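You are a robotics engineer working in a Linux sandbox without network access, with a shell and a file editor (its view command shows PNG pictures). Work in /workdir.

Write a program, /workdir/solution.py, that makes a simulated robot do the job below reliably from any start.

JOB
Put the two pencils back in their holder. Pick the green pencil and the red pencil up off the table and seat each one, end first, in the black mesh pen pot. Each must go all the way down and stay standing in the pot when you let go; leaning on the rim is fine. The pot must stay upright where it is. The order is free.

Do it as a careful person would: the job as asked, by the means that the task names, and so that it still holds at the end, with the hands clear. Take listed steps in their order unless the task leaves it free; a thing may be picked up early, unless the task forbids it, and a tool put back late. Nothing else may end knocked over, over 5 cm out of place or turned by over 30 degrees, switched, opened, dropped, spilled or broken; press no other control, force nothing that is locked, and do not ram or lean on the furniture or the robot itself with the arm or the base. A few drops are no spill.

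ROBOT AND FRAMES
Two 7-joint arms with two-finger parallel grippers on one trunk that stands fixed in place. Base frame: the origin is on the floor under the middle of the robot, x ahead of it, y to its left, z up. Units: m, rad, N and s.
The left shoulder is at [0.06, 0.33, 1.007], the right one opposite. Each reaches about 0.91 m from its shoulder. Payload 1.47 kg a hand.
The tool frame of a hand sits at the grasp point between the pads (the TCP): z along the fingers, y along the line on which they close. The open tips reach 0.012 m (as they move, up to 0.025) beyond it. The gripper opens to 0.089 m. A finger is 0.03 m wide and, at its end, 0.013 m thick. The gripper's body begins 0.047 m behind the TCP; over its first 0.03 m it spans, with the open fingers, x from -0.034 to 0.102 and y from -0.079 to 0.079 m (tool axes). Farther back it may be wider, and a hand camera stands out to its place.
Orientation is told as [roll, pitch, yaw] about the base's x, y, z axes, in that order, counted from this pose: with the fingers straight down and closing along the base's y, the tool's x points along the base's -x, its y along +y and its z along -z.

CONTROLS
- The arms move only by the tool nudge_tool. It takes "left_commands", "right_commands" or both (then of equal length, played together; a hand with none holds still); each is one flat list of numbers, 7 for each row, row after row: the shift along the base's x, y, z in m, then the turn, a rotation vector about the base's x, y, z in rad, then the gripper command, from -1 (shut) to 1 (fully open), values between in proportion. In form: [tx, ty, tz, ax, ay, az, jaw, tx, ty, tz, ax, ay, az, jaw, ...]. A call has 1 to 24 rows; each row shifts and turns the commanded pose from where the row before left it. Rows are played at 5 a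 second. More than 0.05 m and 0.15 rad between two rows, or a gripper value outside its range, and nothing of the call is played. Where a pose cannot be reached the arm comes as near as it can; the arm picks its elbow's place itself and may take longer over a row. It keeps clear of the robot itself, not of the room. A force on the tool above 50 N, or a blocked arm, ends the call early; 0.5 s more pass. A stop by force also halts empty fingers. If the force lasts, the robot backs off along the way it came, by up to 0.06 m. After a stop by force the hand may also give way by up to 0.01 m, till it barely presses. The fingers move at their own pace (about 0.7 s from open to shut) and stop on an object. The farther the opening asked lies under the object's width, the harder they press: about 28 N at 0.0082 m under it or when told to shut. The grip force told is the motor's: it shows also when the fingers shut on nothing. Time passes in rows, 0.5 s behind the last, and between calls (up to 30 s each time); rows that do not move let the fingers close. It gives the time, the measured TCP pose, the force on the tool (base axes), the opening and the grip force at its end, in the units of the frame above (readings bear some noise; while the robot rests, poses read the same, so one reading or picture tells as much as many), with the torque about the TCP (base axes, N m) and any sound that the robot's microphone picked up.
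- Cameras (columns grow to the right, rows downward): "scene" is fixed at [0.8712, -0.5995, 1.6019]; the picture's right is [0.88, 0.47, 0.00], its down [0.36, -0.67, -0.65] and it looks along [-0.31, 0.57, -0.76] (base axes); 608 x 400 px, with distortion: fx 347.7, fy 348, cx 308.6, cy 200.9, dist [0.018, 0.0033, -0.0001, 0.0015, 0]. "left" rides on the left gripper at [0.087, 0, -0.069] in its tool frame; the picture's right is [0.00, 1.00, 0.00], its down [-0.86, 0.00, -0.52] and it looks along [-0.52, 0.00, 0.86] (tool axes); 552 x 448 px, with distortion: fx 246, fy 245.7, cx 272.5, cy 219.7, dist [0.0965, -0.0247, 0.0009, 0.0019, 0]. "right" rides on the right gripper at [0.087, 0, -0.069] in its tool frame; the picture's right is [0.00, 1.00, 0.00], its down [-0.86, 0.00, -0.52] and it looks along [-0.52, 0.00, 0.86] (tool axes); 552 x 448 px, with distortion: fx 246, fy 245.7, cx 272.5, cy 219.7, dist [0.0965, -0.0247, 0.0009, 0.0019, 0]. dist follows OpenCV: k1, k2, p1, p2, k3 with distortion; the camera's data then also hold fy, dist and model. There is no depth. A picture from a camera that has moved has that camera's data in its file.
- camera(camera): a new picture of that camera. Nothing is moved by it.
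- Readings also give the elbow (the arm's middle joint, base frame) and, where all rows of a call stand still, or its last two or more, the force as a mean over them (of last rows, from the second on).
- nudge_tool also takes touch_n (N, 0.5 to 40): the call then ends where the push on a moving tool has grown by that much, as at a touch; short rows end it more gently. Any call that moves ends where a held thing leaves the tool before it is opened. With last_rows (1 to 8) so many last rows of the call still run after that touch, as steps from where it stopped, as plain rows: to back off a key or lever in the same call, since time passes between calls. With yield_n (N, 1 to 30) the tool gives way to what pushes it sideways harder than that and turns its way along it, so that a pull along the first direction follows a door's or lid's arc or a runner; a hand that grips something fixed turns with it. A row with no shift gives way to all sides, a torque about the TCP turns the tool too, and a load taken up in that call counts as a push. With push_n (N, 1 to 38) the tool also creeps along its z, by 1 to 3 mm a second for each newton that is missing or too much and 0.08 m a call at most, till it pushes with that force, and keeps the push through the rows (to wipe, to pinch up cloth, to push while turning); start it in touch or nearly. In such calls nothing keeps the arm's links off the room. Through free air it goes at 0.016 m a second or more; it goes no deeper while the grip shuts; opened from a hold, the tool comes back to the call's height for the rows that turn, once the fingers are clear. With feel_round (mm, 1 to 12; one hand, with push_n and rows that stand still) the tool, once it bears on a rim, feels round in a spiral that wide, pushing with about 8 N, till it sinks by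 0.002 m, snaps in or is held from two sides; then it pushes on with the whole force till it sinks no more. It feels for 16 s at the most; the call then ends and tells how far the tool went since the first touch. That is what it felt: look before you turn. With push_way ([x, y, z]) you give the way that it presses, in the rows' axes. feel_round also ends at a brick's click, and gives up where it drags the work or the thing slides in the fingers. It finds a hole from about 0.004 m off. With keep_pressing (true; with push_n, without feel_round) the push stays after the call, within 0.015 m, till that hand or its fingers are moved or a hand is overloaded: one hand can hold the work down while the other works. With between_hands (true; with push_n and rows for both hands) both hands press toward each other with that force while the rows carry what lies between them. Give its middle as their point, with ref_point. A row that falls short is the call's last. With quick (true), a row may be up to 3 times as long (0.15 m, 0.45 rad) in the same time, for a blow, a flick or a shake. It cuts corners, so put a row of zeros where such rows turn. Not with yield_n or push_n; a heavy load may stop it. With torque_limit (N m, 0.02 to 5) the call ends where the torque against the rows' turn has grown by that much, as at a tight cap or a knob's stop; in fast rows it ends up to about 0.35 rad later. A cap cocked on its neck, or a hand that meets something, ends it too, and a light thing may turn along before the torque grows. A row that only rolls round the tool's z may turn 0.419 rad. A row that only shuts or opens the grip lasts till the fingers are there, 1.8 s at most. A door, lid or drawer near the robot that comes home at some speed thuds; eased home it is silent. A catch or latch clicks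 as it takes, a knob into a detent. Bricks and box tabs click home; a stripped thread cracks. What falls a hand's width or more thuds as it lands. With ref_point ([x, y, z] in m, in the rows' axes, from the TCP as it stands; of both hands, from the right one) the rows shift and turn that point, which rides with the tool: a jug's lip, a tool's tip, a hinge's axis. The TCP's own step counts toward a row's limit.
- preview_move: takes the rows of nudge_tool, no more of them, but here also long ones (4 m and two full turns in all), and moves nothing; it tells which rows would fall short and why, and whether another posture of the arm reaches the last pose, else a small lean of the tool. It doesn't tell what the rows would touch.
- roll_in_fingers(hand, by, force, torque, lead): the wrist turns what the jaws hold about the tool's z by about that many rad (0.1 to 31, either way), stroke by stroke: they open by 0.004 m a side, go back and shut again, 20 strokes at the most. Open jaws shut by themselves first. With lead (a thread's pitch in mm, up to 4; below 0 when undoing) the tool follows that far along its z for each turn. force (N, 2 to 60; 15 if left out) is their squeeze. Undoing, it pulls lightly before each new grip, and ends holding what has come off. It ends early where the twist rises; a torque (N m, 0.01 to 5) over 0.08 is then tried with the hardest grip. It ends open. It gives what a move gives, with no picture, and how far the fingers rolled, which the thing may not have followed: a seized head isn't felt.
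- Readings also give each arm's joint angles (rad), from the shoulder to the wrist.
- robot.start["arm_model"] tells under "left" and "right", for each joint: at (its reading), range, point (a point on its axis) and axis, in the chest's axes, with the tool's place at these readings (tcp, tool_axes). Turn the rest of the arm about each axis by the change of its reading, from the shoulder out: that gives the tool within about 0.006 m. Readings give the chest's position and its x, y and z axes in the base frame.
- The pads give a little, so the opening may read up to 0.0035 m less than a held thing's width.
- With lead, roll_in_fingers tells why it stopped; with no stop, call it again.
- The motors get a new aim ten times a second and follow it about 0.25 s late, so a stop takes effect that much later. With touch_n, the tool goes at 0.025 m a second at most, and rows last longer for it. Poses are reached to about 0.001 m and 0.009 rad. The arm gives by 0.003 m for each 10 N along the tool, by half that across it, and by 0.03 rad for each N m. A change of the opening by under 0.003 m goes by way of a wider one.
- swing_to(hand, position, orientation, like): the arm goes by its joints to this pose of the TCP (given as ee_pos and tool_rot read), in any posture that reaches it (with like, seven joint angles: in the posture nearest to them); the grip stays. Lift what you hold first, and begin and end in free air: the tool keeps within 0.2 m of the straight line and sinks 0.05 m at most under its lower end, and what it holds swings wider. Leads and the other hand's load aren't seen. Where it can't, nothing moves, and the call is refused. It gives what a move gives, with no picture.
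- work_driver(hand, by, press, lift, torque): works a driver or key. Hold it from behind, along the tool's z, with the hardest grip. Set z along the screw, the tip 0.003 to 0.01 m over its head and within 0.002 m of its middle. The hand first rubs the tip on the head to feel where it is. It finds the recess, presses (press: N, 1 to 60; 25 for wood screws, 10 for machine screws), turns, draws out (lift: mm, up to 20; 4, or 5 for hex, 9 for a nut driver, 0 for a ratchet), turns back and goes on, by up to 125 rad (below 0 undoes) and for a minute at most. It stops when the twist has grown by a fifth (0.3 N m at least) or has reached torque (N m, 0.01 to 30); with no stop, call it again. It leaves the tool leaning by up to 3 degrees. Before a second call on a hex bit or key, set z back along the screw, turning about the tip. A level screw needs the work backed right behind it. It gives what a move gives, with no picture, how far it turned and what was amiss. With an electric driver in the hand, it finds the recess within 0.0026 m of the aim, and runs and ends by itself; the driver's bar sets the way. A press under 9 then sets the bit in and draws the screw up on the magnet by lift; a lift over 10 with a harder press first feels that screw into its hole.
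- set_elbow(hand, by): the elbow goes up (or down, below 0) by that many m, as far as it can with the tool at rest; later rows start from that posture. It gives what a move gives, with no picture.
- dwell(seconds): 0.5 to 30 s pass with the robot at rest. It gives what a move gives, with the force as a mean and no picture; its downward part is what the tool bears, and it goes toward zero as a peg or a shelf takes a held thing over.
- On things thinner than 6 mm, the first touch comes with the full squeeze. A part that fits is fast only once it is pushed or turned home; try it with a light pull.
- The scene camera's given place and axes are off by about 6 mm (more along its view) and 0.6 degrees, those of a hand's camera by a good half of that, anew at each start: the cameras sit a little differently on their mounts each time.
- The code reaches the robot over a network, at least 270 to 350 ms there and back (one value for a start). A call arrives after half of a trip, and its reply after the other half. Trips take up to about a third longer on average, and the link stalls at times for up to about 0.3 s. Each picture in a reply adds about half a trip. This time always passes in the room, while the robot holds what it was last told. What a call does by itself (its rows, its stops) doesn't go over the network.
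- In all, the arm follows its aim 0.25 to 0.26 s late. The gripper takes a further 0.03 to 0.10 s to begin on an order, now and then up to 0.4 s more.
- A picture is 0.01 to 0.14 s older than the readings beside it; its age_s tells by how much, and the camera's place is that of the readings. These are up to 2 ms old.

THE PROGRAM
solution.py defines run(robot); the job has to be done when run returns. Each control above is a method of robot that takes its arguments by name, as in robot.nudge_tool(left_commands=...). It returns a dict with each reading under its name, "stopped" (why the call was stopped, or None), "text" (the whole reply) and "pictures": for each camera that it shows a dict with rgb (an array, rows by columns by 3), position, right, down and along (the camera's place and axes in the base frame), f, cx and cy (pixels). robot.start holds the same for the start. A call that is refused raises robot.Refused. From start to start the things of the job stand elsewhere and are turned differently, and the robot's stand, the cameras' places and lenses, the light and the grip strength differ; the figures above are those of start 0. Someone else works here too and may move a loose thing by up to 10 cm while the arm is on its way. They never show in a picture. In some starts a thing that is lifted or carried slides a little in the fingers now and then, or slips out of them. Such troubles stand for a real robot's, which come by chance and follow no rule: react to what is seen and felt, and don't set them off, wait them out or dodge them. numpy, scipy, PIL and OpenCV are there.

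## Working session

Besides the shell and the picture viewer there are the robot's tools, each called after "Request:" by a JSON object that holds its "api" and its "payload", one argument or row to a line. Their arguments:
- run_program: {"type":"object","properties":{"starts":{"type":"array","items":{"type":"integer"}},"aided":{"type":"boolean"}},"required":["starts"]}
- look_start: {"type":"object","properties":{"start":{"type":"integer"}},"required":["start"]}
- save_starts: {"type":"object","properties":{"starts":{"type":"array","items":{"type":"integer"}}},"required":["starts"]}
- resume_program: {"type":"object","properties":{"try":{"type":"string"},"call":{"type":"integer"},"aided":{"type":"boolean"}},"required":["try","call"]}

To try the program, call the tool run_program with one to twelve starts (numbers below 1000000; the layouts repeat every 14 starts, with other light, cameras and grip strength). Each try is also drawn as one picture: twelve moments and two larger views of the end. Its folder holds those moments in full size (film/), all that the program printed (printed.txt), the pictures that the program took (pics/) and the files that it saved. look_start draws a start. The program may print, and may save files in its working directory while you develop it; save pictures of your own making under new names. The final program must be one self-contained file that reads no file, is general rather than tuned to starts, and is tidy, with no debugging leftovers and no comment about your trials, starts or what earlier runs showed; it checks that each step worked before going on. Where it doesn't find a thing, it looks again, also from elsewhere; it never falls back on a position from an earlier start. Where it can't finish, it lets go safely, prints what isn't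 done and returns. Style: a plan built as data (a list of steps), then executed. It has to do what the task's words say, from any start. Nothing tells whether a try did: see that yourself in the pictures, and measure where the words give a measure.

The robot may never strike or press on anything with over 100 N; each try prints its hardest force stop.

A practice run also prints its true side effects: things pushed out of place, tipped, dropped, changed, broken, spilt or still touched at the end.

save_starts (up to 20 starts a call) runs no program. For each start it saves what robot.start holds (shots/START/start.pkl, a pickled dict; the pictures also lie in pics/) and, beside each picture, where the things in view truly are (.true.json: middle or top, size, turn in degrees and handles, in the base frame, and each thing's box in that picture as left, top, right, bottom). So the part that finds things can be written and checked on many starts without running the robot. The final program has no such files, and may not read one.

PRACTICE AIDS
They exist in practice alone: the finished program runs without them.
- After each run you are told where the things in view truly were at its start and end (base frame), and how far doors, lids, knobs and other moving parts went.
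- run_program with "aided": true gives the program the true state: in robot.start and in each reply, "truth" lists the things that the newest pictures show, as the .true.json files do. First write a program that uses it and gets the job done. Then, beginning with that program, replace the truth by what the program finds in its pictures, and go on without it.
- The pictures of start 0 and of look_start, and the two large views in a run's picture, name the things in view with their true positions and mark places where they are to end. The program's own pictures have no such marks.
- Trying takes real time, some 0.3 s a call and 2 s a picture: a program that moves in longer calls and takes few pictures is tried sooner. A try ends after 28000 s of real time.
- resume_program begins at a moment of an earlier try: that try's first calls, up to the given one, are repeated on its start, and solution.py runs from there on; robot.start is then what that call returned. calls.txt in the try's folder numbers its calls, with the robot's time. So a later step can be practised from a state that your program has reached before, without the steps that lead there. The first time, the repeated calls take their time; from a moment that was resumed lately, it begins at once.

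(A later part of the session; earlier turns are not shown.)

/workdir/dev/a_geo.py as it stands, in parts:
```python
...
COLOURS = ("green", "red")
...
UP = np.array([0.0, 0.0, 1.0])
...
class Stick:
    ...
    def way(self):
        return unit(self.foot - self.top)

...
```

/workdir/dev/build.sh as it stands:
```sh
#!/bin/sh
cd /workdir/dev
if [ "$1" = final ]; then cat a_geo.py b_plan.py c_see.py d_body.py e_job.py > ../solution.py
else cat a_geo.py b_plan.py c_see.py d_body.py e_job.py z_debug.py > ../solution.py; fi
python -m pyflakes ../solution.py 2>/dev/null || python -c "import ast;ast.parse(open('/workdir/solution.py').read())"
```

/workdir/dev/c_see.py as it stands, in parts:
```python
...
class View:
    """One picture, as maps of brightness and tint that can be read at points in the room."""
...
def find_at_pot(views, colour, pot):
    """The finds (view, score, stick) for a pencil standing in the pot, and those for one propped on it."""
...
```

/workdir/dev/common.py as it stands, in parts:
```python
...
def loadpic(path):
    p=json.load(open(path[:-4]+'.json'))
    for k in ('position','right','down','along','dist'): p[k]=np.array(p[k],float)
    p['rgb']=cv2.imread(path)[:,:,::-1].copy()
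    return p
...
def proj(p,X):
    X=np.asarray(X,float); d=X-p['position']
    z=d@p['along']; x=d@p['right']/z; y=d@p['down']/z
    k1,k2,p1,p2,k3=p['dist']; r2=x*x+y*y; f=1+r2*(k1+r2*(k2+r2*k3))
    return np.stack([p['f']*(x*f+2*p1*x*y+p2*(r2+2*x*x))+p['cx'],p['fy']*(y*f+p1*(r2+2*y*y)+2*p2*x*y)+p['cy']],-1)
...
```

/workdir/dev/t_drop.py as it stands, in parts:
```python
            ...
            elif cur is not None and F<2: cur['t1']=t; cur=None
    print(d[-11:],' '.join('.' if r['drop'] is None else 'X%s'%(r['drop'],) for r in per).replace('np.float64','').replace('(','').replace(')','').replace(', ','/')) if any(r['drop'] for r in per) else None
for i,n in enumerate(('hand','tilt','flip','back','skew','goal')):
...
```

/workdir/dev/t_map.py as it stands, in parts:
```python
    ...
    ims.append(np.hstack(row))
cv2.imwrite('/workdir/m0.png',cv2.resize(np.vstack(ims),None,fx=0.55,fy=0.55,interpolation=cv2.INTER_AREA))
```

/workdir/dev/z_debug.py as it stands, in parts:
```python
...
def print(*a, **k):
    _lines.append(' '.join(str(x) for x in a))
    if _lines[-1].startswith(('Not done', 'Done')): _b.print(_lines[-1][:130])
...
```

Request:
{"api": "run_program", "payload": {
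  "starts": [93,88,89,95],
  "aided": true
}}

```text
start 93: the program ran to its end; ended at 282 s after 113 calls; force stops 0; side effects: none; picture: runs/025_start93/film.png
truly, at the start (base frame, m): pencil middle [0.605, 0.185, 0.764], turned -101.0 degrees; pen pot middle [0.68, -0.018, 0.809], turned -154.0 degrees; pencil middle [0.709, -0.446, 0.764], turned 64.0 degrees
truly, at the end (base frame, m): pencil middle [0.684, -0.013, 0.835], turned 27.0 degrees; pen pot middle [0.67, -0.02, 0.809], turned -153.0 degrees; pencil middle [0.69, -0.022, 0.838], turned 34.0 degrees
truly, parts that move: corner rounder lever turns from 0 (shut) to 16 (open) degrees: -0 at the start, -0 to -0 on the way, -0 at the end; finished flipbook cover turns from 0 (shut) to 160 (open) degrees: -0 at the start, -0 to -0 on the way, -0 at the end; corner rounder punch slides from 0 (shut) to 7 (open) mm: -0 at the start, -0 to -0 on the way, -0 at the end; punch pliers handle turns from 0 (shut) to 19 (open) degrees: -0 at the start, -0 to -0 on the way, -0 at the end; closure flap turns from 0 (shut) to 178 (open) degrees: 163 at the start, 163 to 163 on the way, 163 at the end; black flipbook cover turns from 0 (shut) to 178 (open) degrees: -0 at the start, -0 to -0 on the way, -0 at the end; finished flipbook flap turns from -8 (shut) to 150 (open) degrees: -0 at the start, -0 to -0 on the way, -0 at the end
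staged [[0.705, 0.009, 0.867], [0.709, -0.446, 0.764]]
Done: both pencils stand in the pot.

start 88: the program ran to its end; ended at 211 s after 79 calls; force stops 0; side effects: none; picture: runs/025_start88/film.png
truly, at the start (base frame, m): pencil middle [0.657, 0.25, 0.764], turned 74.0 degrees; pen pot middle [0.633, -0.003, 0.809], turned 16.0 degrees; pencil middle [0.678, -0.301, 0.764], turned 87.0 degrees
truly, at the end (base frame, m): pencil middle [0.638, -0.013, 0.836], turned -35.0 degrees; pen pot middle [0.624, -0.006, 0.809], turned 17.0 degrees; pencil middle [0.629, 0.013, 0.837], turned 36.0 degrees
truly, parts that move: corner rounder lever turns from 0 (shut) to 16 (open) degrees: -0 at the start, -0 to -0 on the way, -0 at the end; corner rounder punch slides from 0 (shut) to 7 (open) mm: -0 at the start, -0 to -0 on the way, -0 at the end; finished flipbook cover turns from 0 (shut) to 160 (open) degrees: -0 at the start, -0 to -0 on the way, -0 at the end; punch pliers handle turns from 0 (shut) to 19 (open) degrees: -0 at the start, -0 to -0 on the way, -0 at the end
staged [[0.644, -0.01, 0.836], [0.678, -0.301, 0.764]]
staged [[0.638, -0.013, 0.836], [0.629, 0.013, 0.837]]
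Done: both pencils stand in the pot.

start 89: the program ran to its end; ended at 200 s after 69 calls; force stops 0; side effects: none; picture: runs/025_start89/film.png
truly, at the start (base frame, m): pencil middle [0.711, 0.044, 0.764], turned -178.0 degrees; pen pot middle [0.681, -0.048, 0.809], turned -154.0 degrees; pencil middle [0.58, -0.066, 0.764], turned -87.0 degrees
truly, at the end (base frame, m): pencil middle [0.688, -0.031, 0.838], turned 22.0 degrees; pen pot middle [0.678, -0.049, 0.809], turned -154.0 degrees; pencil middle [0.693, -0.043, 0.836], turned 31.0 degrees
truly, parts that move: corner rounder lever turns from 0 (shut) to 16 (open) degrees: -0 at the start, -0 to -0 on the way, -0 at the end; corner rounder punch slides from 0 (shut) to 7 (open) mm: -0 at the start, -0 to -0 on the way, -0 at the end; finished flipbook cover turns from 0 (shut) to 160 (open) degrees: -0 at the start, -0 to -0 on the way, -0 at the end
staged [[0.711, 0.044, 0.764], [0.693, -0.042, 0.836]]
Done: both pencils stand in the pot.

start 95: the program ran to its end; ended at 333 s after 129 calls; force stops 0; side effects: none; picture: runs/025_start95/film.png
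truly, at the start (base frame, m): pencil middle [0.69, 0.08, 0.764], turned 154.0 degrees; pen pot middle [0.687, -0.147, 0.809], turned -6.0 degrees; pencil middle [0.571, -0.121, 0.764], turned 62.0 degrees
truly, at the end (base frame, m): pencil middle [0.696, -0.136, 0.836], turned 32.0 degrees; pen pot middle [0.685, -0.148, 0.809], turned -5.0 degrees; pencil middle [0.701, -0.142, 0.836], turned 32.0 degrees
truly, parts that move: corner rounder lever turns from 0 (shut) to 16 (open) degrees: -0 at the start, -0 to -0 on the way, -0 at the end; corner rounder punch slides from 0 (shut) to 7 (open) mm: -0 at the start, -0 to -0 on the way, -0 at the end; finished flipbook cover turns from 0 (shut) to 160 (open) degrees: -0 at the start, -0 to -0 on the way, -0 at the end; finished flipbook flap turns from -8 (shut) to 150 (open) degrees: -0 at the start, -0 to -0 on the way, -0 at the end; punch pliers handle turns from 0 (shut) to 19 (open) degrees: -0 at the start, -0 to -0 on the way, -0 at the end; white flipbook page turns from 0 (shut) to 125 (open) degrees: -0 at the start, -0 to -0 on the way, -0 at the end
staged [[0.702, -0.14, 0.836], [0.571, -0.121, 0.764]]
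staged [[0.696, -0.137, 0.836], [0.765, -0.181, 0.764]]
Done: both pencils stand in the pot.
```

```bash
cd /workdir/dev; grep "pencil: \|find_at_pot green\|Setback\|route\|find_again\|camera scene\|SETUP" ../runs/025_start93/debug.txt | sed 's/np.float64//g' | cut -c1-200 | head -36; grep " camera " ../runs/025_start93/debug.txt | sed "s/.*\(\[[0-9]*\]\) camera.*'pot', \(\[[^]]*\]\).*/\1 \2/" | uniq -f1 | head
```

```text
      find_at_pot green | standing []  | propped [] 
      route right Grasp(way=array([0.179 , 0.9838, 0.    ]), tilt=0.0, flip=-1, back=0.04, skew=0.0, depth=0.0) Hang(heading=(0.4674469775206074), lean=0.068, aside=0)
      find_again right green [0.6029 0.1812 0.764 ] 80
      find_again right green [0.6387 0.1462 0.764 ] 80
      find_again right green [0.6385 0.1442 0.764 ] 80
      find_again right green [0.639  0.1451 0.764 ] 80
      find_again right green [0.639  0.1451 0.764 ] 80
   [39] camera scene [('cil', [0.705, 0.009, 0.867], 27.0, 46), ('pot', [0.67, -0.02, 0.809], -153.0, 0), ('cil', [0.709, -0.446, 0.764], 64.0, 0)]
   [44] camera scene [('cil', [0.705, 0.009, 0.867], 27.0, 46), ('pot', [0.67, -0.02, 0.809], -153.0, 0), ('cil', [0.709, -0.446, 0.764], 64.0, 0)]
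      find_at_pot green | standing [0.62 0.33] [0.6863 0.0008 0.8359] | propped [0.73 0.76 0.89] [0.7066 0.0106 0.8651]
SETUP DONE
   [47] camera scene [('cil', [0.705, 0.009, 0.867], 27.0, 46), ('pot', [0.67, -0.02, 0.809], -153.0, 0), ('cil', [0.709, -0.446, 0.764], 64.0, 0)]
      find_at_pot green | standing [0.71 0.26] [0.6839 0.001  0.8373] | propped [0.73 0.82 0.89] [0.7066 0.0106 0.8651]
green pencil: choose_seat
      route right Grasp(way=array([-0.8098, -0.3563, -0.4661]), tilt=0.0, flip=-1, back=0.04, skew=0.0, depth=0.007) Seat(heading=(0.4682048691178765), lean=0.25, aside=0.0)
green pencil: approach
      find_again right green [0.7066 0.0063 0.8641] -153
      find_again right green [0.7065 0.0065 0.8641] -153
green pencil: take
green pencil: carry
green pencil: aim
green pencil: lower
green pencil: release
green pencil: confirm_standing
   [79] camera scene [('cil', [0.684, -0.013, 0.836], 27.0, 62), ('pot', [0.67, -0.02, 0.809], -153.0, 0), ('cil', [0.709, -0.446, 0.764], 64.0, 0)]
      find_at_pot green | standing [0.9  0.73 0.83] [ 0.684  -0.0131  0.8337] | propped [0.44 0.41] [ 0.7036 -0.0026  0.8592]
red pencil: choose_seat
      route right Grasp(way=array([-0.4304, -0.9026, -0.    ]), tilt=0.0, flip=-1, back=0.04, skew=0.0, depth=0.0) Seat(heading=(0.46886268558129635), lean=0.2, aside=-0.016)
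red pencil: approach
      find_again right red [ 0.7127 -0.4425  0.764 ] 64
      find_again right red [ 0.712  -0.4437  0.764 ] -117
red pencil: take
red pencil: carry
red pencil: aim
red pencil: lower
red pencil: release
[4] [0.68, -0.018, 0.809]
[39] [0.67, -0.02, 0.809]
[61] [0.669, -0.02, 0.809]
[77] [0.67, -0.02, 0.809]
```

View /workdir/runs/025_start93/film.png

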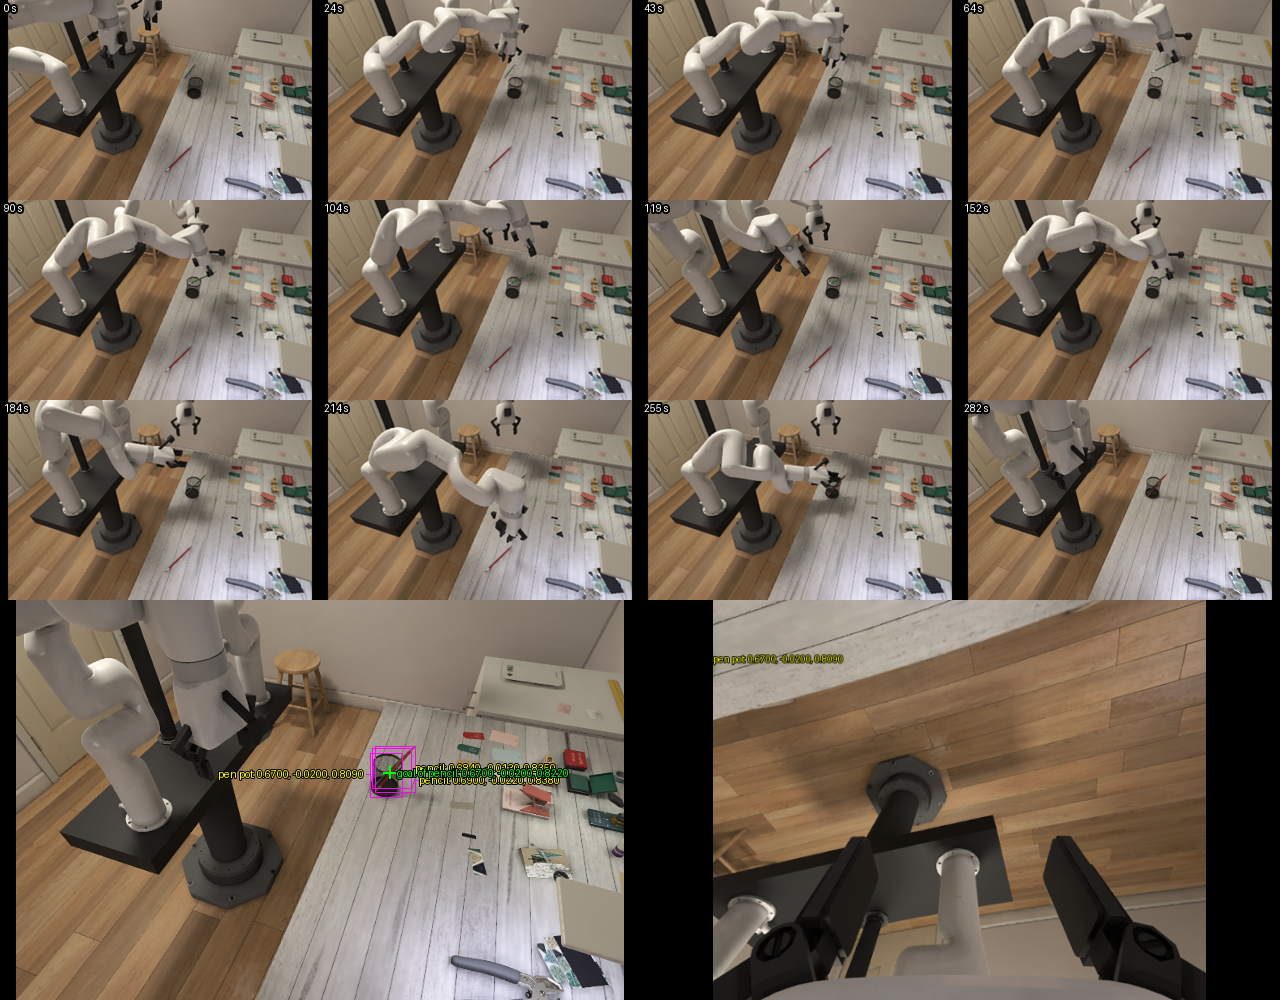

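```bash
cd /workdir/dev; ./build.sh final; cd ..; diff dev/old/v022/solution_24of24.py solution.py; awk 'length>120' solution.py; tail -3 solution.py
```

```text
805c805
<     """The ways for a pencil to stand in the pot, and to be propped on it (leaning from outside, or across the rim).
---
>     """The ways for a pencil to stand in the pot, and those for it to be propped on the rim.
807c807,808
<     Each is an array of feet, from the middle of the pot's base, and an array of directions from there.
---
>     A propped one leans on the pot from outside, lies across it, or is caught half way in with its foot on the wall.
>     Each set is an array of feet, from the middle of the pot's base, and an array of directions from there.
819,820c820,823
<     rim = np.array([POT_RADIUS * level(angle) + on_rim * UP for angle in np.arange(48) * np.pi / 24])
<     feet, props = pairs(np.vstack([spots(0.06, 0.18, 0.007, PENCIL_RADIUS), spots(0.045, 0.13, 0.007, on_rim)]), rim)
---
>     ring = np.array([level(angle) for angle in np.arange(48) * np.pi / 24])
>     on_wall = [room * ring + height * UP for height in np.arange(0.05, POT_HEIGHT, 0.005)]
>     feet = np.vstack([spots(0.06, 0.18, 0.007, PENCIL_RADIUS), spots(0.045, 0.13, 0.007, on_rim), *on_wall])
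>     feet, props = pairs(feet, POT_RADIUS * ring + on_rim * UP)
822,823c825,827
<     balanced = np.linalg.norm((feet + ways * PENCIL_LENGTH / 2)[:, :2], axis=1) < POT_RADIUS + 0.005
<     holds = np.where(feet[:, 2] < POT_HEIGHT, near_side, balanced & ~near_side)
---
>     overhang = np.linalg.norm((feet + ways * PENCIL_LENGTH / 2)[:, :2], axis=1) - POT_RADIUS
>     holds = np.select([feet[:, 2] == PENCIL_RADIUS, feet[:, 2] == on_rim],
>                       [near_side, ~near_side & (overhang < 0.005)], overhang < 0.015)
    except (Setback, robot.Refused) as trouble:
        undone.append(f"the hands are not drawn back ({trouble})")
    print("Not done: " + "; ".join(undone) if undone else "Done: both pencils stand in the pot.")
```

Request:
{"api": "run_program", "payload": {
  "starts": [124,125,126,127,128,129,130,131,132,133,134,135],
  "aided": false
}}

```text
start 124: the program ran to its end; ended at 180 s after 68 calls; force stops 0; side effects: none; picture: runs/026_start124/film.png
truly, at the start (base frame, m): pencil middle [0.692, 0.172, 0.764], turned 132.0 degrees; pen pot middle [0.762, 0.01, 0.809], turned -37.0 degrees; pencil middle [0.781, -0.382, 0.764], turned -51.0 degrees
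truly, at the end (base frame, m): pencil middle [0.78, 0.012, 0.836], turned -21.0 degrees; pen pot middle [0.762, 0.01, 0.809], turned -37.0 degrees; pencil middle [0.776, -0.004, 0.837], turned 173.0 degrees
truly, parts that move: corner rounder lever turns from 0 (shut) to 16 (open) degrees: -0 at the start, -0 to -0 on the way, -0 at the end; corner rounder punch slides from 0 (shut) to 7 (open) mm: -0 at the start, -0 to -0 on the way, -0 at the end; punch pliers handle turns from 0 (shut) to 19 (open) degrees: -0 at the start, -0 to -0 on the way, -0 at the end; closure flap turns from 0 (shut) to 178 (open) degrees: 163 at the start, 163 to 163 on the way, 163 at the end; finished flipbook cover turns from 0 (shut) to 160 (open) degrees: -0 at the start, -0 to -0 on the way, -0 at the end
green pencil: choose_seat
green pencil: approach
green pencil: take
green pencil: carry
green pencil: aim
green pencil: lower
green pencil: release
green pencil: confirm_standing
red pencil: choose_seat
red pencil: approach
red pencil: take
red pencil: carry
red pencil: aim
red pencil: lower
red pencil: release
red pencil: confirm_standing
Done: both pencils stand in the pot.

start 125: the program ran to its end; ended at 171 s after 67 calls; force stops 0; side effects: none; picture: runs/026_start125/film.png
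truly, at the start (base frame, m): pencil middle [0.689, 0.205, 0.764], turned -68.0 degrees; pen pot middle [0.744, -0.223, 0.809], turned 17.0 degrees; pencil middle [0.65, -0.262, 0.764], turned -91.0 degrees
truly, at the end (base frame, m): pencil middle [0.759, -0.215, 0.835], turned -177.0 degrees; pen pot middle [0.744, -0.223, 0.809], turned 17.0 degrees; pencil middle [0.76, -0.223, 0.836], turned 3.0 degrees
truly, parts that move: corner rounder lever turns from 0 (shut) to 16 (open) degrees: -0 at the start, -0 to -0 on the way, -0 at the end; punch pliers handle turns from 0 (shut) to 19 (open) degrees: -0 at the start, -0 to -0 on the way, -0 at the end; corner rounder punch slides from 0 (shut) to 7 (open) mm: -0 at the start, -0 to -0 on the way, -0 at the end; closure flap turns from 0 (shut) to 178 (open) degrees: 163 at the start, 163 to 163 on the way, 163 at the end; finished flipbook cover turns from 0 (shut) to 160 (open) degrees: -0 at the start, -0 to -0 on the way, -0 at the end; finished flipbook flap turns from -8 (shut) to 150 (open) degrees: -0 at the start, -0 to -0 on the way, -0 at the end
red pencil: choose_seat
red pencil: approach
red pencil: take
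red pencil: carry
red pencil: aim
red pencil: lower
red pencil: release
red pencil: confirm_standing
green pencil: choose_seat
green pencil: approach
green pencil: take
green pencil: carry
green pencil: aim
green pencil: lower
green pencil: release
green pencil: confirm_standing
Done: both pencils stand in the pot.

start 126: the program ran to its end; ended at 182 s after 69 calls; force stops 0; side effects: none; picture: runs/026_start126/film.png
truly, at the start (base frame, m): pencil middle [0.756, 0.19, 0.764], turned -33.0 degrees; pen pot middle [0.689, 0.055, 0.809], turned 91.0 degrees; pencil middle [0.815, -0.253, 0.764], turned 40.0 degrees
truly, at the end (base frame, m): pencil middle [0.702, 0.043, 0.835], turned 167.0 degrees; pen pot middle [0.689, 0.055, 0.809], turned 91.0 degrees; pencil middle [0.705, 0.056, 0.835], turned 175.0 degrees
truly, parts that move: corner rounder lever turns from 0 (shut) to 16 (open) degrees: -0 at the start, -0 to -0 on the way, -0 at the end; corner rounder punch slides from 0 (shut) to 7 (open) mm: -0 at the start, -0 to -0 on the way, -0 at the end; punch pliers handle turns from 0 (shut) to 19 (open) degrees: -0 at the start, -0 to -0 on the way, -0 at the end; finished flipbook cover turns from 0 (shut) to 160 (open) degrees: -0 at the start, -0 to -0 on the way, -0 at the end; finished flipbook flap turns from -8 (shut) to 150 (open) degrees: -0 at the start, -0 to -0 on the way, -0 at the end; closure flap turns from 0 (shut) to 178 (open) degrees: 163 at the start, 163 to 163 on the way, 163 at the end
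green pencil: choose_seat
green pencil: approach
green pencil: take
green pencil: carry
green pencil: aim
green pencil: lower
green pencil: release
green pencil: confirm_standing
red pencil: choose_seat
red pencil: approach
red pencil: take
red pencil: carry
red pencil: aim
red pencil: lower
red pencil: release
red pencil: confirm_standing
Done: both pencils stand in the pot.

start 127: the program ran to its end; ended at 175 s after 70 calls; force stops 0; side effects: none; picture: runs/026_start127/film.png
truly, at the start (base frame, m): pencil middle [0.551, 0.291, 0.764], turned -99.0 degrees; pen pot middle [0.699, 0.185, 0.809], turned -32.0 degrees; pencil middle [0.659, -0.175, 0.764], turned -2.0 degrees
truly, at the end (base frame, m): pencil middle [0.713, 0.178, 0.835], turned 171.0 degrees; pen pot middle [0.699, 0.185, 0.809], turned -32.0 degrees; pencil middle [0.714, 0.196, 0.837], turned 5.0 degrees
truly, parts that move: corner rounder lever turns from 0 (shut) to 16 (open) degrees: -0 at the start, -0 to -0 on the way, -0 at the end; punch pliers handle turns from 0 (shut) to 19 (open) degrees: -0 at the start, -0 to -0 on the way, -0 at the end; finished flipbook cover turns from 0 (shut) to 160 (open) degrees: -0 at the start, -0 to -0 on the way, -0 at the end; finished flipbook flap turns from -8 (shut) to 150 (open) degrees: -0 at the start, -0 to -0 on the way, -0 at the end
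green pencil: choose_seat
green pencil: approach
green pencil: take
green pencil: carry
green pencil: aim
green pencil: lower
green pencil: release
green pencil: confirm_standing
red pencil: choose_seat
red pencil: approach
red pencil: take
red pencil: carry
red pencil: aim
red pencil: lower
red pencil: release
red pencil: confirm_standing
Done: both pencils stand in the pot.

start 128: the program ran to its end; ended at 190 s after 68 calls; force stops 0; side effects: none; picture: runs/026_start128/film.png
truly, at the start (base frame, m): pencil middle [0.869, 0.117, 0.764], turned 16.0 degrees; pen pot middle [0.676, 0.02, 0.809], turned 20.0 degrees; pencil middle [0.827, -0.281, 0.764], turned -46.0 degrees
truly, at the end (base frame, m): pencil middle [0.682, 0.005, 0.835], turned 105.0 degrees; pen pot middle [0.676, 0.02, 0.809], turned 20.0 degrees; pencil middle [0.678, 0.036, 0.835], turned -117.0 degrees
truly, parts that move: corner rounder lever turns from 0 (shut) to 16 (open) degrees: -0 at the start, -0 to -0 on the way, -0 at the end; punch pliers handle turns from 0 (shut) to 19 (open) degrees: -0 at the start, -0 to -0 on the way, -0 at the end; closure flap turns from 0 (shut) to 178 (open) degrees: 163 at the start, 163 to 163 on the way, 163 at the end; finished flipbook cover turns from 0 (shut) to 160 (open) degrees: -0 at the start, -0 to -0 on the way, -0 at the end; finished flipbook flap turns from -8 (shut) to 150 (open) degrees: -0 at the start, -0 to -0 on the way, -0 at the end
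green pencil: choose_seat
green pencil: approach
green pencil: take
green pencil: carry
green pencil: aim
green pencil: lower
green pencil: release
green pencil: confirm_standing
red pencil: choose_seat
red pencil: approach
red pencil: take
red pencil: carry
red pencil: aim
red pencil: lower
red pencil: release
red pencil: confirm_standing
Done: both pencils stand in the pot.

start 129: the program ran to its end; ended at 254 s after 94 calls; force stops 0; side effects: none; picture: runs/026_start129/film.png
truly, at the start (base frame, m): pencil middle [0.687, 0.066, 0.764], turned -54.0 degrees; pen pot middle [0.784, -0.25, 0.809], turned 135.0 degrees; pencil middle [0.765, -0.416, 0.764], turned 94.0 degrees
truly, at the end (base frame, m): pencil middle [0.795, -0.238, 0.835], turned -158.0 degrees; pen pot middle [0.784, -0.25, 0.809], turned 135.0 degrees; pencil middle [0.8, -0.246, 0.836], turned 21.0 degrees
truly, parts that move: punch pliers handle turns from 0 (shut) to 19 (open) degrees: -0 at the start, -0 to -0 on the way, -0 at the end; closure flap turns from 0 (shut) to 178 (open) degrees: 163 at the start, 163 to 163 on the way, 163 at the end; finished flipbook flap turns from -8 (shut) to 150 (open) degrees: -0 at the start, -0 to -0 on the way, -0 at the end; finished flipbook cover turns from 0 (shut) to 160 (open) degrees: -0 at the start, -0 to -0 on the way, -0 at the end; corner rounder lever turns from 0 (shut) to 16 (open) degrees: -0 at the start, -0 to -0 on the way, -0 at the end; corner rounder punch slides from 0 (shut) to 7 (open) mm: -0 at the start, -0 to -0 on the way, -0 at the end
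red pencil: choose_seat
red pencil: approach
red pencil: take
red pencil: carry
red pencil: aim
red pencil: lower
red pencil: release
red pencil: confirm_standing
green pencil: choose_relay
green pencil: approach
green pencil: take
green pencil: lay_down
green pencil: release
green pencil: confirm_lying
green pencil: choose_seat
green pencil: approach
green pencil: take
green pencil: carry
green pencil: aim
green pencil: lower
green pencil: release
green pencil: confirm_standing
Done: both pencils stand in the pot.

start 130: the program ran to its end; ended at 325 s after 121 calls; force stops 0; side effects: none; picture: runs/026_start130/film.png
truly, at the start (base frame, m): pencil middle [0.657, 0.25, 0.764], turned 74.0 degrees; pen pot middle [0.633, -0.003, 0.809], turned 16.0 degrees; pencil middle [0.678, -0.301, 0.764], turned 87.0 degrees
truly, at the end (base frame, m): pencil middle [0.649, -0.006, 0.836], turned -29.0 degrees; pen pot middle [0.633, -0.003, 0.809], turned 16.0 degrees; pencil middle [0.656, -0.021, 0.847], turned -4.0 degrees
truly, parts that move: corner rounder lever turns from 0 (shut) to 16 (open) degrees: -0 at the start, -0 to -0 on the way, -0 at the end; punch pliers handle turns from 0 (shut) to 19 (open) degrees: -0 at the start, -0 to -0 on the way, -0 at the end; closure flap turns from 0 (shut) to 178 (open) degrees: 163 at the start, 163 to 163 on the way, 163 at the end; finished flipbook cover turns from 0 (shut) to 160 (open) degrees: -0 at the start, -0 to -0 on the way, -0 at the end
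green pencil: choose_seat
green pencil: approach
green pencil: take
green pencil: carry
green pencil: aim
green pencil: lower
green pencil: release
green pencil: confirm_standing
red pencil: choose_seat
red pencil: approach
red pencil: take
red pencil: carry
Setback: stopped in row 14 (right hand): the held thing left the tool; the commanded pose is now the measured one
red pencil: choose_seat
red pencil: approach
red pencil: take
Setback: the pencil is not in the fingers
red pencil: choose_seat
red pencil: approach
red pencil: take
red pencil: carry
red pencil: aim
red pencil: lower
red pencil: release
red pencil: confirm_standing
Done: both pencils stand in the pot.

start 131: the program ran to its end; ended at 198 s after 79 calls; force stops 0; side effects: none; picture: runs/026_start131/film.png
truly, at the start (base frame, m): pencil middle [0.711, 0.044, 0.764], turned -178.0 degrees; pen pot middle [0.681, -0.048, 0.809], turned -154.0 degrees; pencil middle [0.58, -0.066, 0.764], turned -87.0 degrees
truly, at the end (base frame, m): pencil middle [0.677, -0.065, 0.836], turned -86.0 degrees; pen pot middle [0.681, -0.048, 0.809], turned -154.0 degrees; pencil middle [0.688, -0.063, 0.836], turned -81.0 degrees
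truly, parts that move: corner rounder lever turns from 0 (shut) to 16 (open) degrees: -0 at the start, -0 to -0 on the way, -0 at the end; corner rounder punch slides from 0 (shut) to 7 (open) mm: -0 at the start, -0 to -0 on the way, -0 at the end; finished flipbook cover turns from 0 (shut) to 160 (open) degrees: -0 at the start, -0 to -0 on the way, -0 at the end; finished flipbook flap turns from -8 (shut) to 150 (open) degrees: -0 at the start, -0 to -0 on the way, -0 at the end
green pencil: choose_seat
green pencil: approach
green pencil: take
green pencil: carry
green pencil: aim
green pencil: lower
green pencil: release
green pencil: confirm_standing
red pencil: choose_seat
red pencil: approach
red pencil: take
red pencil: carry
red pencil: aim
red pencil: lower
red pencil: release
red pencil: confirm_standing
Done: both pencils stand in the pot.

start 132: the program ran to its end; ended at 247 s after 96 calls; force stops 0; side effects: none; picture: runs/026_start132/film.png
truly, at the start (base frame, m): pencil middle [0.798, 0.051, 0.764], turned -49.0 degrees; pen pot middle [0.815, -0.165, 0.809], turned -41.0 degrees; pencil middle [0.686, -0.3, 0.764], turned 87.0 degrees
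truly, at the end (base frame, m): pencil middle [0.826, -0.149, 0.837], turned 22.0 degrees; pen pot middle [0.815, -0.165, 0.809], turned -41.0 degrees; pencil middle [0.829, -0.16, 0.835], turned -162.0 degrees
truly, parts that move: corner rounder lever turns from 0 (shut) to 16 (open) degrees: -0 at the start, -0 to -0 on the way, -0 at the end; punch pliers handle turns from 0 (shut) to 19 (open) degrees: -0 at the start, -0 to -0 on the way, -0 at the end; corner rounder punch slides from 0 (shut) to 7 (open) mm: -0 at the start, -0 to -0 on the way, -0 at the end; closure flap turns from 0 (shut) to 178 (open) degrees: 163 at the start, 163 to 163 on the way, 163 at the end; finished flipbook cover turns from 0 (shut) to 160 (open) degrees: -0 at the start, -0 to -0 on the way, -0 at the end; finished flipbook flap turns from -8 (shut) to 150 (open) degrees: -0 at the start, -0 to -0 on the way, -0 at the end
red pencil: choose_seat
red pencil: approach
red pencil: take
red pencil: carry
red pencil: aim
red pencil: lower
red pencil: release
red pencil: confirm_standing
green pencil: choose_relay
green pencil: approach
green pencil: take
green pencil: lay_down
green pencil: release
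green pencil: confirm_lying
green pencil: choose_seat
green pencil: approach
green pencil: take
green pencil: carry
green pencil: aim
green pencil: lower
green pencil: release
green pencil: confirm_standing
Done: both pencils stand in the pot.

start 133: the program ran to its end; ended at 202 s after 83 calls; force stops 0; side effects: none; picture: runs/026_start133/film.png
truly, at the start (base frame, m): pencil middle [0.828, 0.205, 0.764], turned 54.0 degrees; pen pot middle [0.677, -0.076, 0.809], turned 87.0 degrees; pencil middle [0.816, -0.319, 0.764], turned 133.0 degrees
truly, at the end (base frame, m): pencil middle [0.694, -0.075, 0.836], turned -152.0 degrees; pen pot middle [0.677, -0.076, 0.809], turned 87.0 degrees; pencil middle [0.691, -0.068, 0.836], turned 28.0 degrees
truly, parts that move: punch pliers handle turns from 0 (shut) to 19 (open) degrees: -0 at the start, -0 to -0 on the way, -0 at the end; finished flipbook cover turns from 0 (shut) to 160 (open) degrees: -0 at the start, -0 to -0 on the way, -0 at the end; finished flipbook flap turns from -8 (shut) to 150 (open) degrees: -0 at the start, -0 to -0 on the way, -0 at the end; closure flap turns from 0 (shut) to 178 (open) degrees: 163 at the start, 163 to 163 on the way, 163 at the end; white flipbook page turns from 0 (shut) to 125 (open) degrees: -0 at the start, -0 to -0 on the way, -0 at the end; corner rounder lever turns from 0 (shut) to 16 (open) degrees: -0 at the start, -0 to -0 on the way, -0 at the end; corner rounder punch slides from 0 (shut) to 7 (open) mm: -0 at the start, -0 to -0 on the way, -0 at the end
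red pencil: choose_seat
red pencil: approach
red pencil: take
red pencil: carry
red pencil: aim
red pencil: lower
red pencil: release
red pencil: confirm_standing
green pencil: choose_seat
green pencil: approach
green pencil: take
green pencil: carry
green pencil: aim
green pencil: lower
green pencil: release
green pencil: confirm_standing
Done: both pencils stand in the pot.

start 134: the program ran to its end; ended at 200 s after 73 calls; force stops 0; side effects: none; picture: runs/026_start134/film.png
truly, at the start (base frame, m): pencil middle [0.634, 0.236, 0.764], turned -35.0 degrees; pen pot middle [0.78, 0.13, 0.809], turned 24.0 degrees; pencil middle [0.673, -0.357, 0.764], turned -143.0 degrees
truly, at the end (base frame, m): pencil middle [0.796, 0.131, 0.835], turned 169.0 degrees; pen pot middle [0.78, 0.13, 0.809], turned 24.0 degrees; pencil middle [0.793, 0.115, 0.836], turned 168.0 degrees
truly, parts that move: corner rounder lever turns from 0 (shut) to 16 (open) degrees: -0 at the start, -0 to -0 on the way, -0 at the end; corner rounder punch slides from 0 (shut) to 7 (open) mm: -0 at the start, -0 to -0 on the way, -0 at the end; punch pliers handle turns from 0 (shut) to 19 (open) degrees: -0 at the start, -0 to -0 on the way, -0 at the end; closure flap turns from 0 (shut) to 178 (open) degrees: 163 at the start, 163 to 163 on the way, 163 at the end; finished flipbook cover turns from 0 (shut) to 160 (open) degrees: -0 at the start, -0 to -0 on the way, -0 at the end
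green pencil: choose_seat
green pencil: approach
green pencil: take
green pencil: carry
green pencil: aim
green pencil: lower
green pencil: release
green pencil: confirm_standing
red pencil: choose_seat
red pencil: approach
red pencil: take
red pencil: carry
red pencil: aim
red pencil: lower
red pencil: release
red pencil: confirm_standing
Done: both pencils stand in the pot.

start 135: the program ran to its end; ended at 176 s after 67 calls; force stops 0; side effects: none; picture: runs/026_start135/film.png
truly, at the start (base frame, m): pencil middle [0.605, 0.185, 0.764], turned -101.0 degrees; pen pot middle [0.68, -0.018, 0.809], turned -154.0 degrees; pencil middle [0.709, -0.446, 0.764], turned 64.0 degrees
truly, at the end (base frame, m): pencil middle [0.693, -0.028, 0.836], turned -34.0 degrees; pen pot middle [0.68, -0.018, 0.809], turned -154.0 degrees; pencil middle [0.696, -0.021, 0.836], turned 146.0 degrees
truly, parts that move: corner rounder lever turns from 0 (shut) to 16 (open) degrees: -0 at the start, -0 to -0 on the way, -0 at the end; punch pliers handle turns from 0 (shut) to 19 (open) degrees: -0 at the start, -0 to -0 on the way, -0 at the end; closure flap turns from 0 (shut) to 178 (open) degrees: 163 at the start, 163 to 163 on the way, 163 at the end
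green pencil: choose_seat
green pencil: approach
green pencil: take
green pencil: carry
green pencil: aim
green pencil: lower
green pencil: release
green pencil: confirm_standing
red pencil: choose_seat
red pencil: approach
red pencil: take
red pencil: carry
red pencil: aim
red pencil: lower
red pencil: release
red pencil: confirm_standing
Done: both pencils stand in the pot.
```

```bash
cd /workdir/dev; ls ../runs/026_start130/pics/*.png | tail -7 | xargs -n1 basename | tr '\n' ' '; cat > t_130.py <<'E'
from t_plan import *
import glob,os
d=sys.argv[1]; pot=np.array(eval(sys.argv[2])); fs=sorted(glob.glob(f'/workdir/runs/{d}/pics/*.png'))[-int(sys.argv[3]):]
views=[View(os.path.basename(f)[4:-4],loadpic(f)) for f in fs]
for c in COLOURS:
    st,pr=find_at_pot(views,c,pot)
    for n,x in (('standing',st),('propped',pr)):
        if x: print(c,n,np.round([f[1] for f in x],2),'foot',x[0][2].foot-pot,'middle',x[0][2].middle,'lean %.0f'%np.degrees(np.arccos(-x[0][2].way[2])))
T=[]
for f,v in zip(fs,views):
    p=v.picture; u,w=proj(p,pot+0.075*UP); r=int(0.11*p['f']/np.linalg.norm(pot+0.075*UP-v.eye))
    im=cv2.getRectSubPix(cv2.imread(f),(2*r,2*r),(u,w)); im=cv2.resize(im,(520,520),interpolation=cv2.INTER_CUBIC)
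    im=(255*(im/255.)**0.6).astype(np.uint8)
    cv2.putText(im,os.path.basename(f)+f' {u-r+.5:.1f},{w-r+.5:.1f} x{260/r:.2f}',(5,20),0,.55,(0,255,255),2); T.append(im)
while len(T)%3: T.append(T[0]*0)
cv2.imwrite('/workdir/m0.png',np.vstack([np.hstack(T[i:i+3]) for i in range(0,len(T),3)]))
E
python t_130.py 026_start130 '[.633,-.003,.76]' 3; tail -14 ../runs/026_start130/calls.txt | tr '\n' ';'
```

```text
127_left.png 130_left.png 135_left.png 138_left.png 145_left.png 146_right.png 147_scene.png green standing [0.71 0.57 0.61] foot [-0.0276  0.0228  0.003 ] middle [ 0.6487 -0.005   0.833 ] lean 35
green propped [0.27 0.51] foot [-0.0047  0.0357  0.05  ] middle [0.674  0.0224 0.8821] lean 33
red standing [0.81 0.89 0.26] foot [ 0.0018 -0.0192  0.003 ] middle [ 0.6569 -0.0222  0.8461] lean 15
red propped [0.44 0.44] foot [ 0.0286 -0.0219  0.055 ] middle [ 0.6726 -0.0214  0.9002] lean 8
108 283.7 s camera;109 287.7 s nudge_tool;110 290.7 s nudge_tool;111 291.0 s camera;112 293.0 s nudge_tool;113 295.9 s nudge_tool;114 297.7 s nudge_tool;115 300.0 s swing_to;116 307.1 s swing_to;117 307.5 s camera;118 308.1 s camera;119 308.7 s camera;120 320.5 s swing_to;121 324.4 s swing_to;
```

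View /workdir/m0.png

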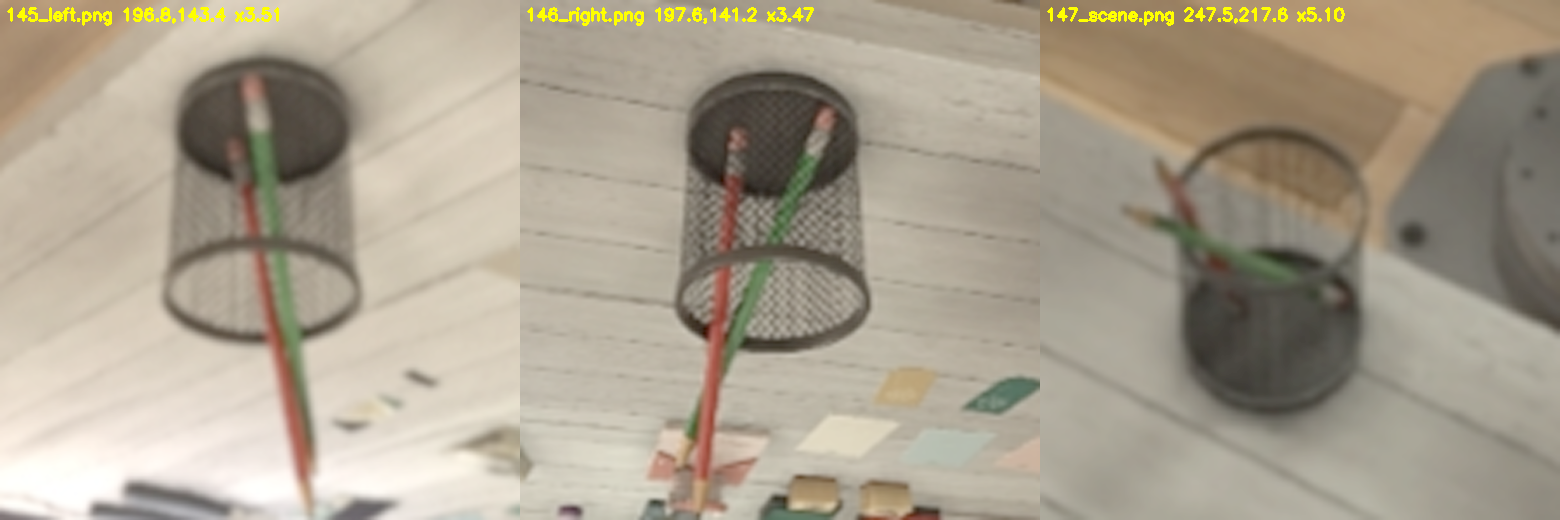

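Request:
{"api": "run_program", "payload": {
  "starts": [136,137],
  "aided": false
}}

```text
start 136: the program ran to its end; ended at 252 s after 107 calls; force stops 0; side effects: none; picture: runs/027_start136/film.png
truly, at the start (base frame, m): pencil middle [0.816, 0.239, 0.764], turned 35.0 degrees; pen pot middle [0.861, -0.162, 0.809], turned -10.0 degrees; pencil middle [0.735, -0.225, 0.764], turned -124.0 degrees
truly, at the end (base frame, m): pencil middle [0.88, -0.165, 0.837], turned 24.0 degrees; pen pot middle [0.861, -0.162, 0.809], turned -10.0 degrees; pencil middle [0.876, -0.154, 0.836], turned 18.0 degrees
truly, parts that move: corner rounder lever turns from 0 (shut) to 16 (open) degrees: -0 at the start, -0 to -0 on the way, -0 at the end; punch pliers handle turns from 0 (shut) to 19 (open) degrees: -0 at the start, -0 to -0 on the way, -0 at the end; finished flipbook cover turns from 0 (shut) to 160 (open) degrees: -0 at the start, -0 to -0 on the way, -0 at the end; finished flipbook flap turns from -8 (shut) to 150 (open) degrees: -0 at the start, -0 to -0 on the way, -0 at the end; corner rounder punch slides from 0 (shut) to 7 (open) mm: -0 at the start, -0 to -0 on the way, -0 at the end
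red pencil: choose_seat
red pencil: approach
red pencil: take
red pencil: carry
red pencil: aim
red pencil: lower
red pencil: release
red pencil: confirm_standing
green pencil: choose_relay
green pencil: approach
green pencil: take
green pencil: lay_down
green pencil: release
green pencil: confirm_lying
green pencil: choose_seat
green pencil: approach
green pencil: take
green pencil: carry
green pencil: aim
green pencil: lower
green pencil: release
green pencil: confirm_standing
Done: both pencils stand in the pot.

start 137: the program ran to its end; ended at 183 s after 70 calls; force stops 0; side effects: none; picture: runs/027_start137/film.png
truly, at the start (base frame, m): pencil middle [0.69, 0.08, 0.764], turned 154.0 degrees; pen pot middle [0.687, -0.147, 0.809], turned -6.0 degrees; pencil middle [0.571, -0.121, 0.764], turned 62.0 degrees
truly, at the end (base frame, m): pencil middle [0.703, -0.137, 0.837], turned 13.0 degrees; pen pot middle [0.687, -0.147, 0.809], turned -6.0 degrees; pencil middle [0.702, -0.145, 0.835], turned -168.0 degrees
truly, parts that move: corner rounder lever turns from 0 (shut) to 16 (open) degrees: -0 at the start, -0 to -0 on the way, -0 at the end; finished flipbook cover turns from 0 (shut) to 160 (open) degrees: -0 at the start, -0 to -0 on the way, -0 at the end; finished flipbook flap turns from -8 (shut) to 150 (open) degrees: -0 at the start, -0 to -0 on the way, -0 at the end; punch pliers handle turns from 0 (shut) to 19 (open) degrees: -0 at the start, -0 to -0 on the way, -0 at the end; corner rounder punch slides from 0 (shut) to 7 (open) mm: -0 at the start, -0 to -0 on the way, -0 at the end
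red pencil: choose_seat
red pencil: approach
red pencil: take
red pencil: carry
red pencil: aim
red pencil: lower
red pencil: release
red pencil: confirm_standing
green pencil: choose_seat
green pencil: approach
green pencil: take
green pencil: carry
green pencil: aim
green pencil: lower
green pencil: release
green pencil: confirm_standing
Done: both pencils stand in the pot.
```

```bash
cd /workdir/dev; cat > ends2.py <<'E'
from common import *
import glob,os
POT={0:(.689,.055),1:(.699,.185),2:(.676,.02),3:(.784,-.25),4:(.633,-.003),5:(.681,-.048),6:(.815,-.165),7:(.677,-.076),8:(.78,.13),9:(.68,-.018),10:(.861,-.162),11:(.687,-.147),12:(.762,.01),13:(.744,-.223)}
T=[]
for d in sorted(glob.glob('/workdir/runs/02[67]_*')):
    n=int(d[-3:]); c=np.array([*POT[n%14],.835]); best=None
    for f in sorted(glob.glob(d+'/pics/*.png'))[-3:]:
        p=loadpic(f); sight=(c-p['position'])/np.linalg.norm(c-p['position']); u,w=proj(p,c)
        s=abs(sight[1])-.5*('scene' in f)-5*(not(40<u<510 and 40<w<400))
        if best is None or s>best[0]: best=(s,f,p,u,w)
    _,f,p,u,w=best; r=int(0.1*p['f']/np.linalg.norm(c-p['position']))
    im=cv2.resize(cv2.getRectSubPix(cv2.imread(f),(2*r,2*r),(u,w)),(260,260),interpolation=cv2.INTER_CUBIC)
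    if p['down'][2]>0: im=im[::-1,::-1].copy()
    im=(255*(im/255.)**0.7).astype(np.uint8); cv2.putText(im,str(n),(5,20),0,.6,(255,0,0),2); T.append(im)
T.append(T[0]*0)
cv2.imwrite('/workdir/m0.png',np.vstack([np.hstack(T[i:i+5]) for i in range(0,15,5)]))
E
python ends2.py; cd ..; cmp solution.py runs/027_start137/solution.py && cmp solution.py runs/026_start124/solution.py && echo "solution.py is the tested file"; grep -c Setback runs/02[67]_*/printed.txt | grep -v ':0'
```

```text
solution.py is the tested file
runs/026_start130/printed.txt:2
```

View /workdir/m0.png

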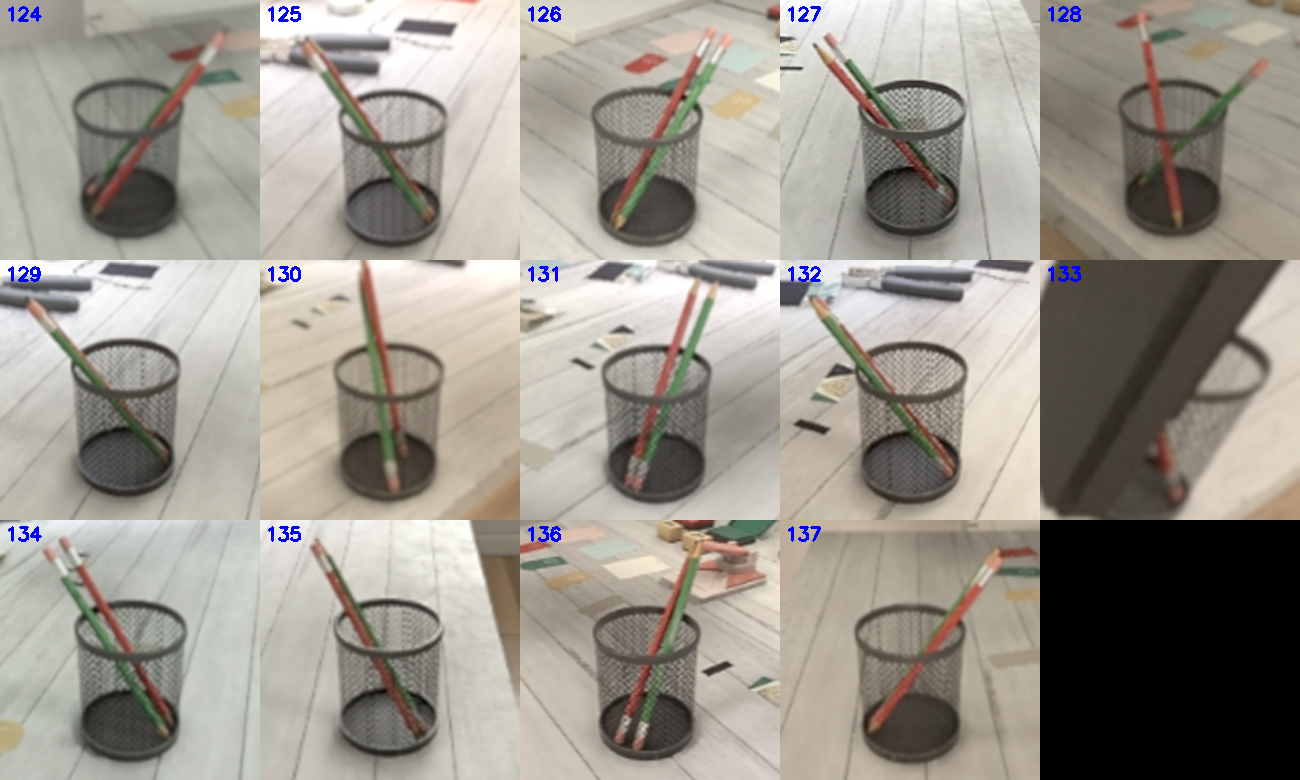

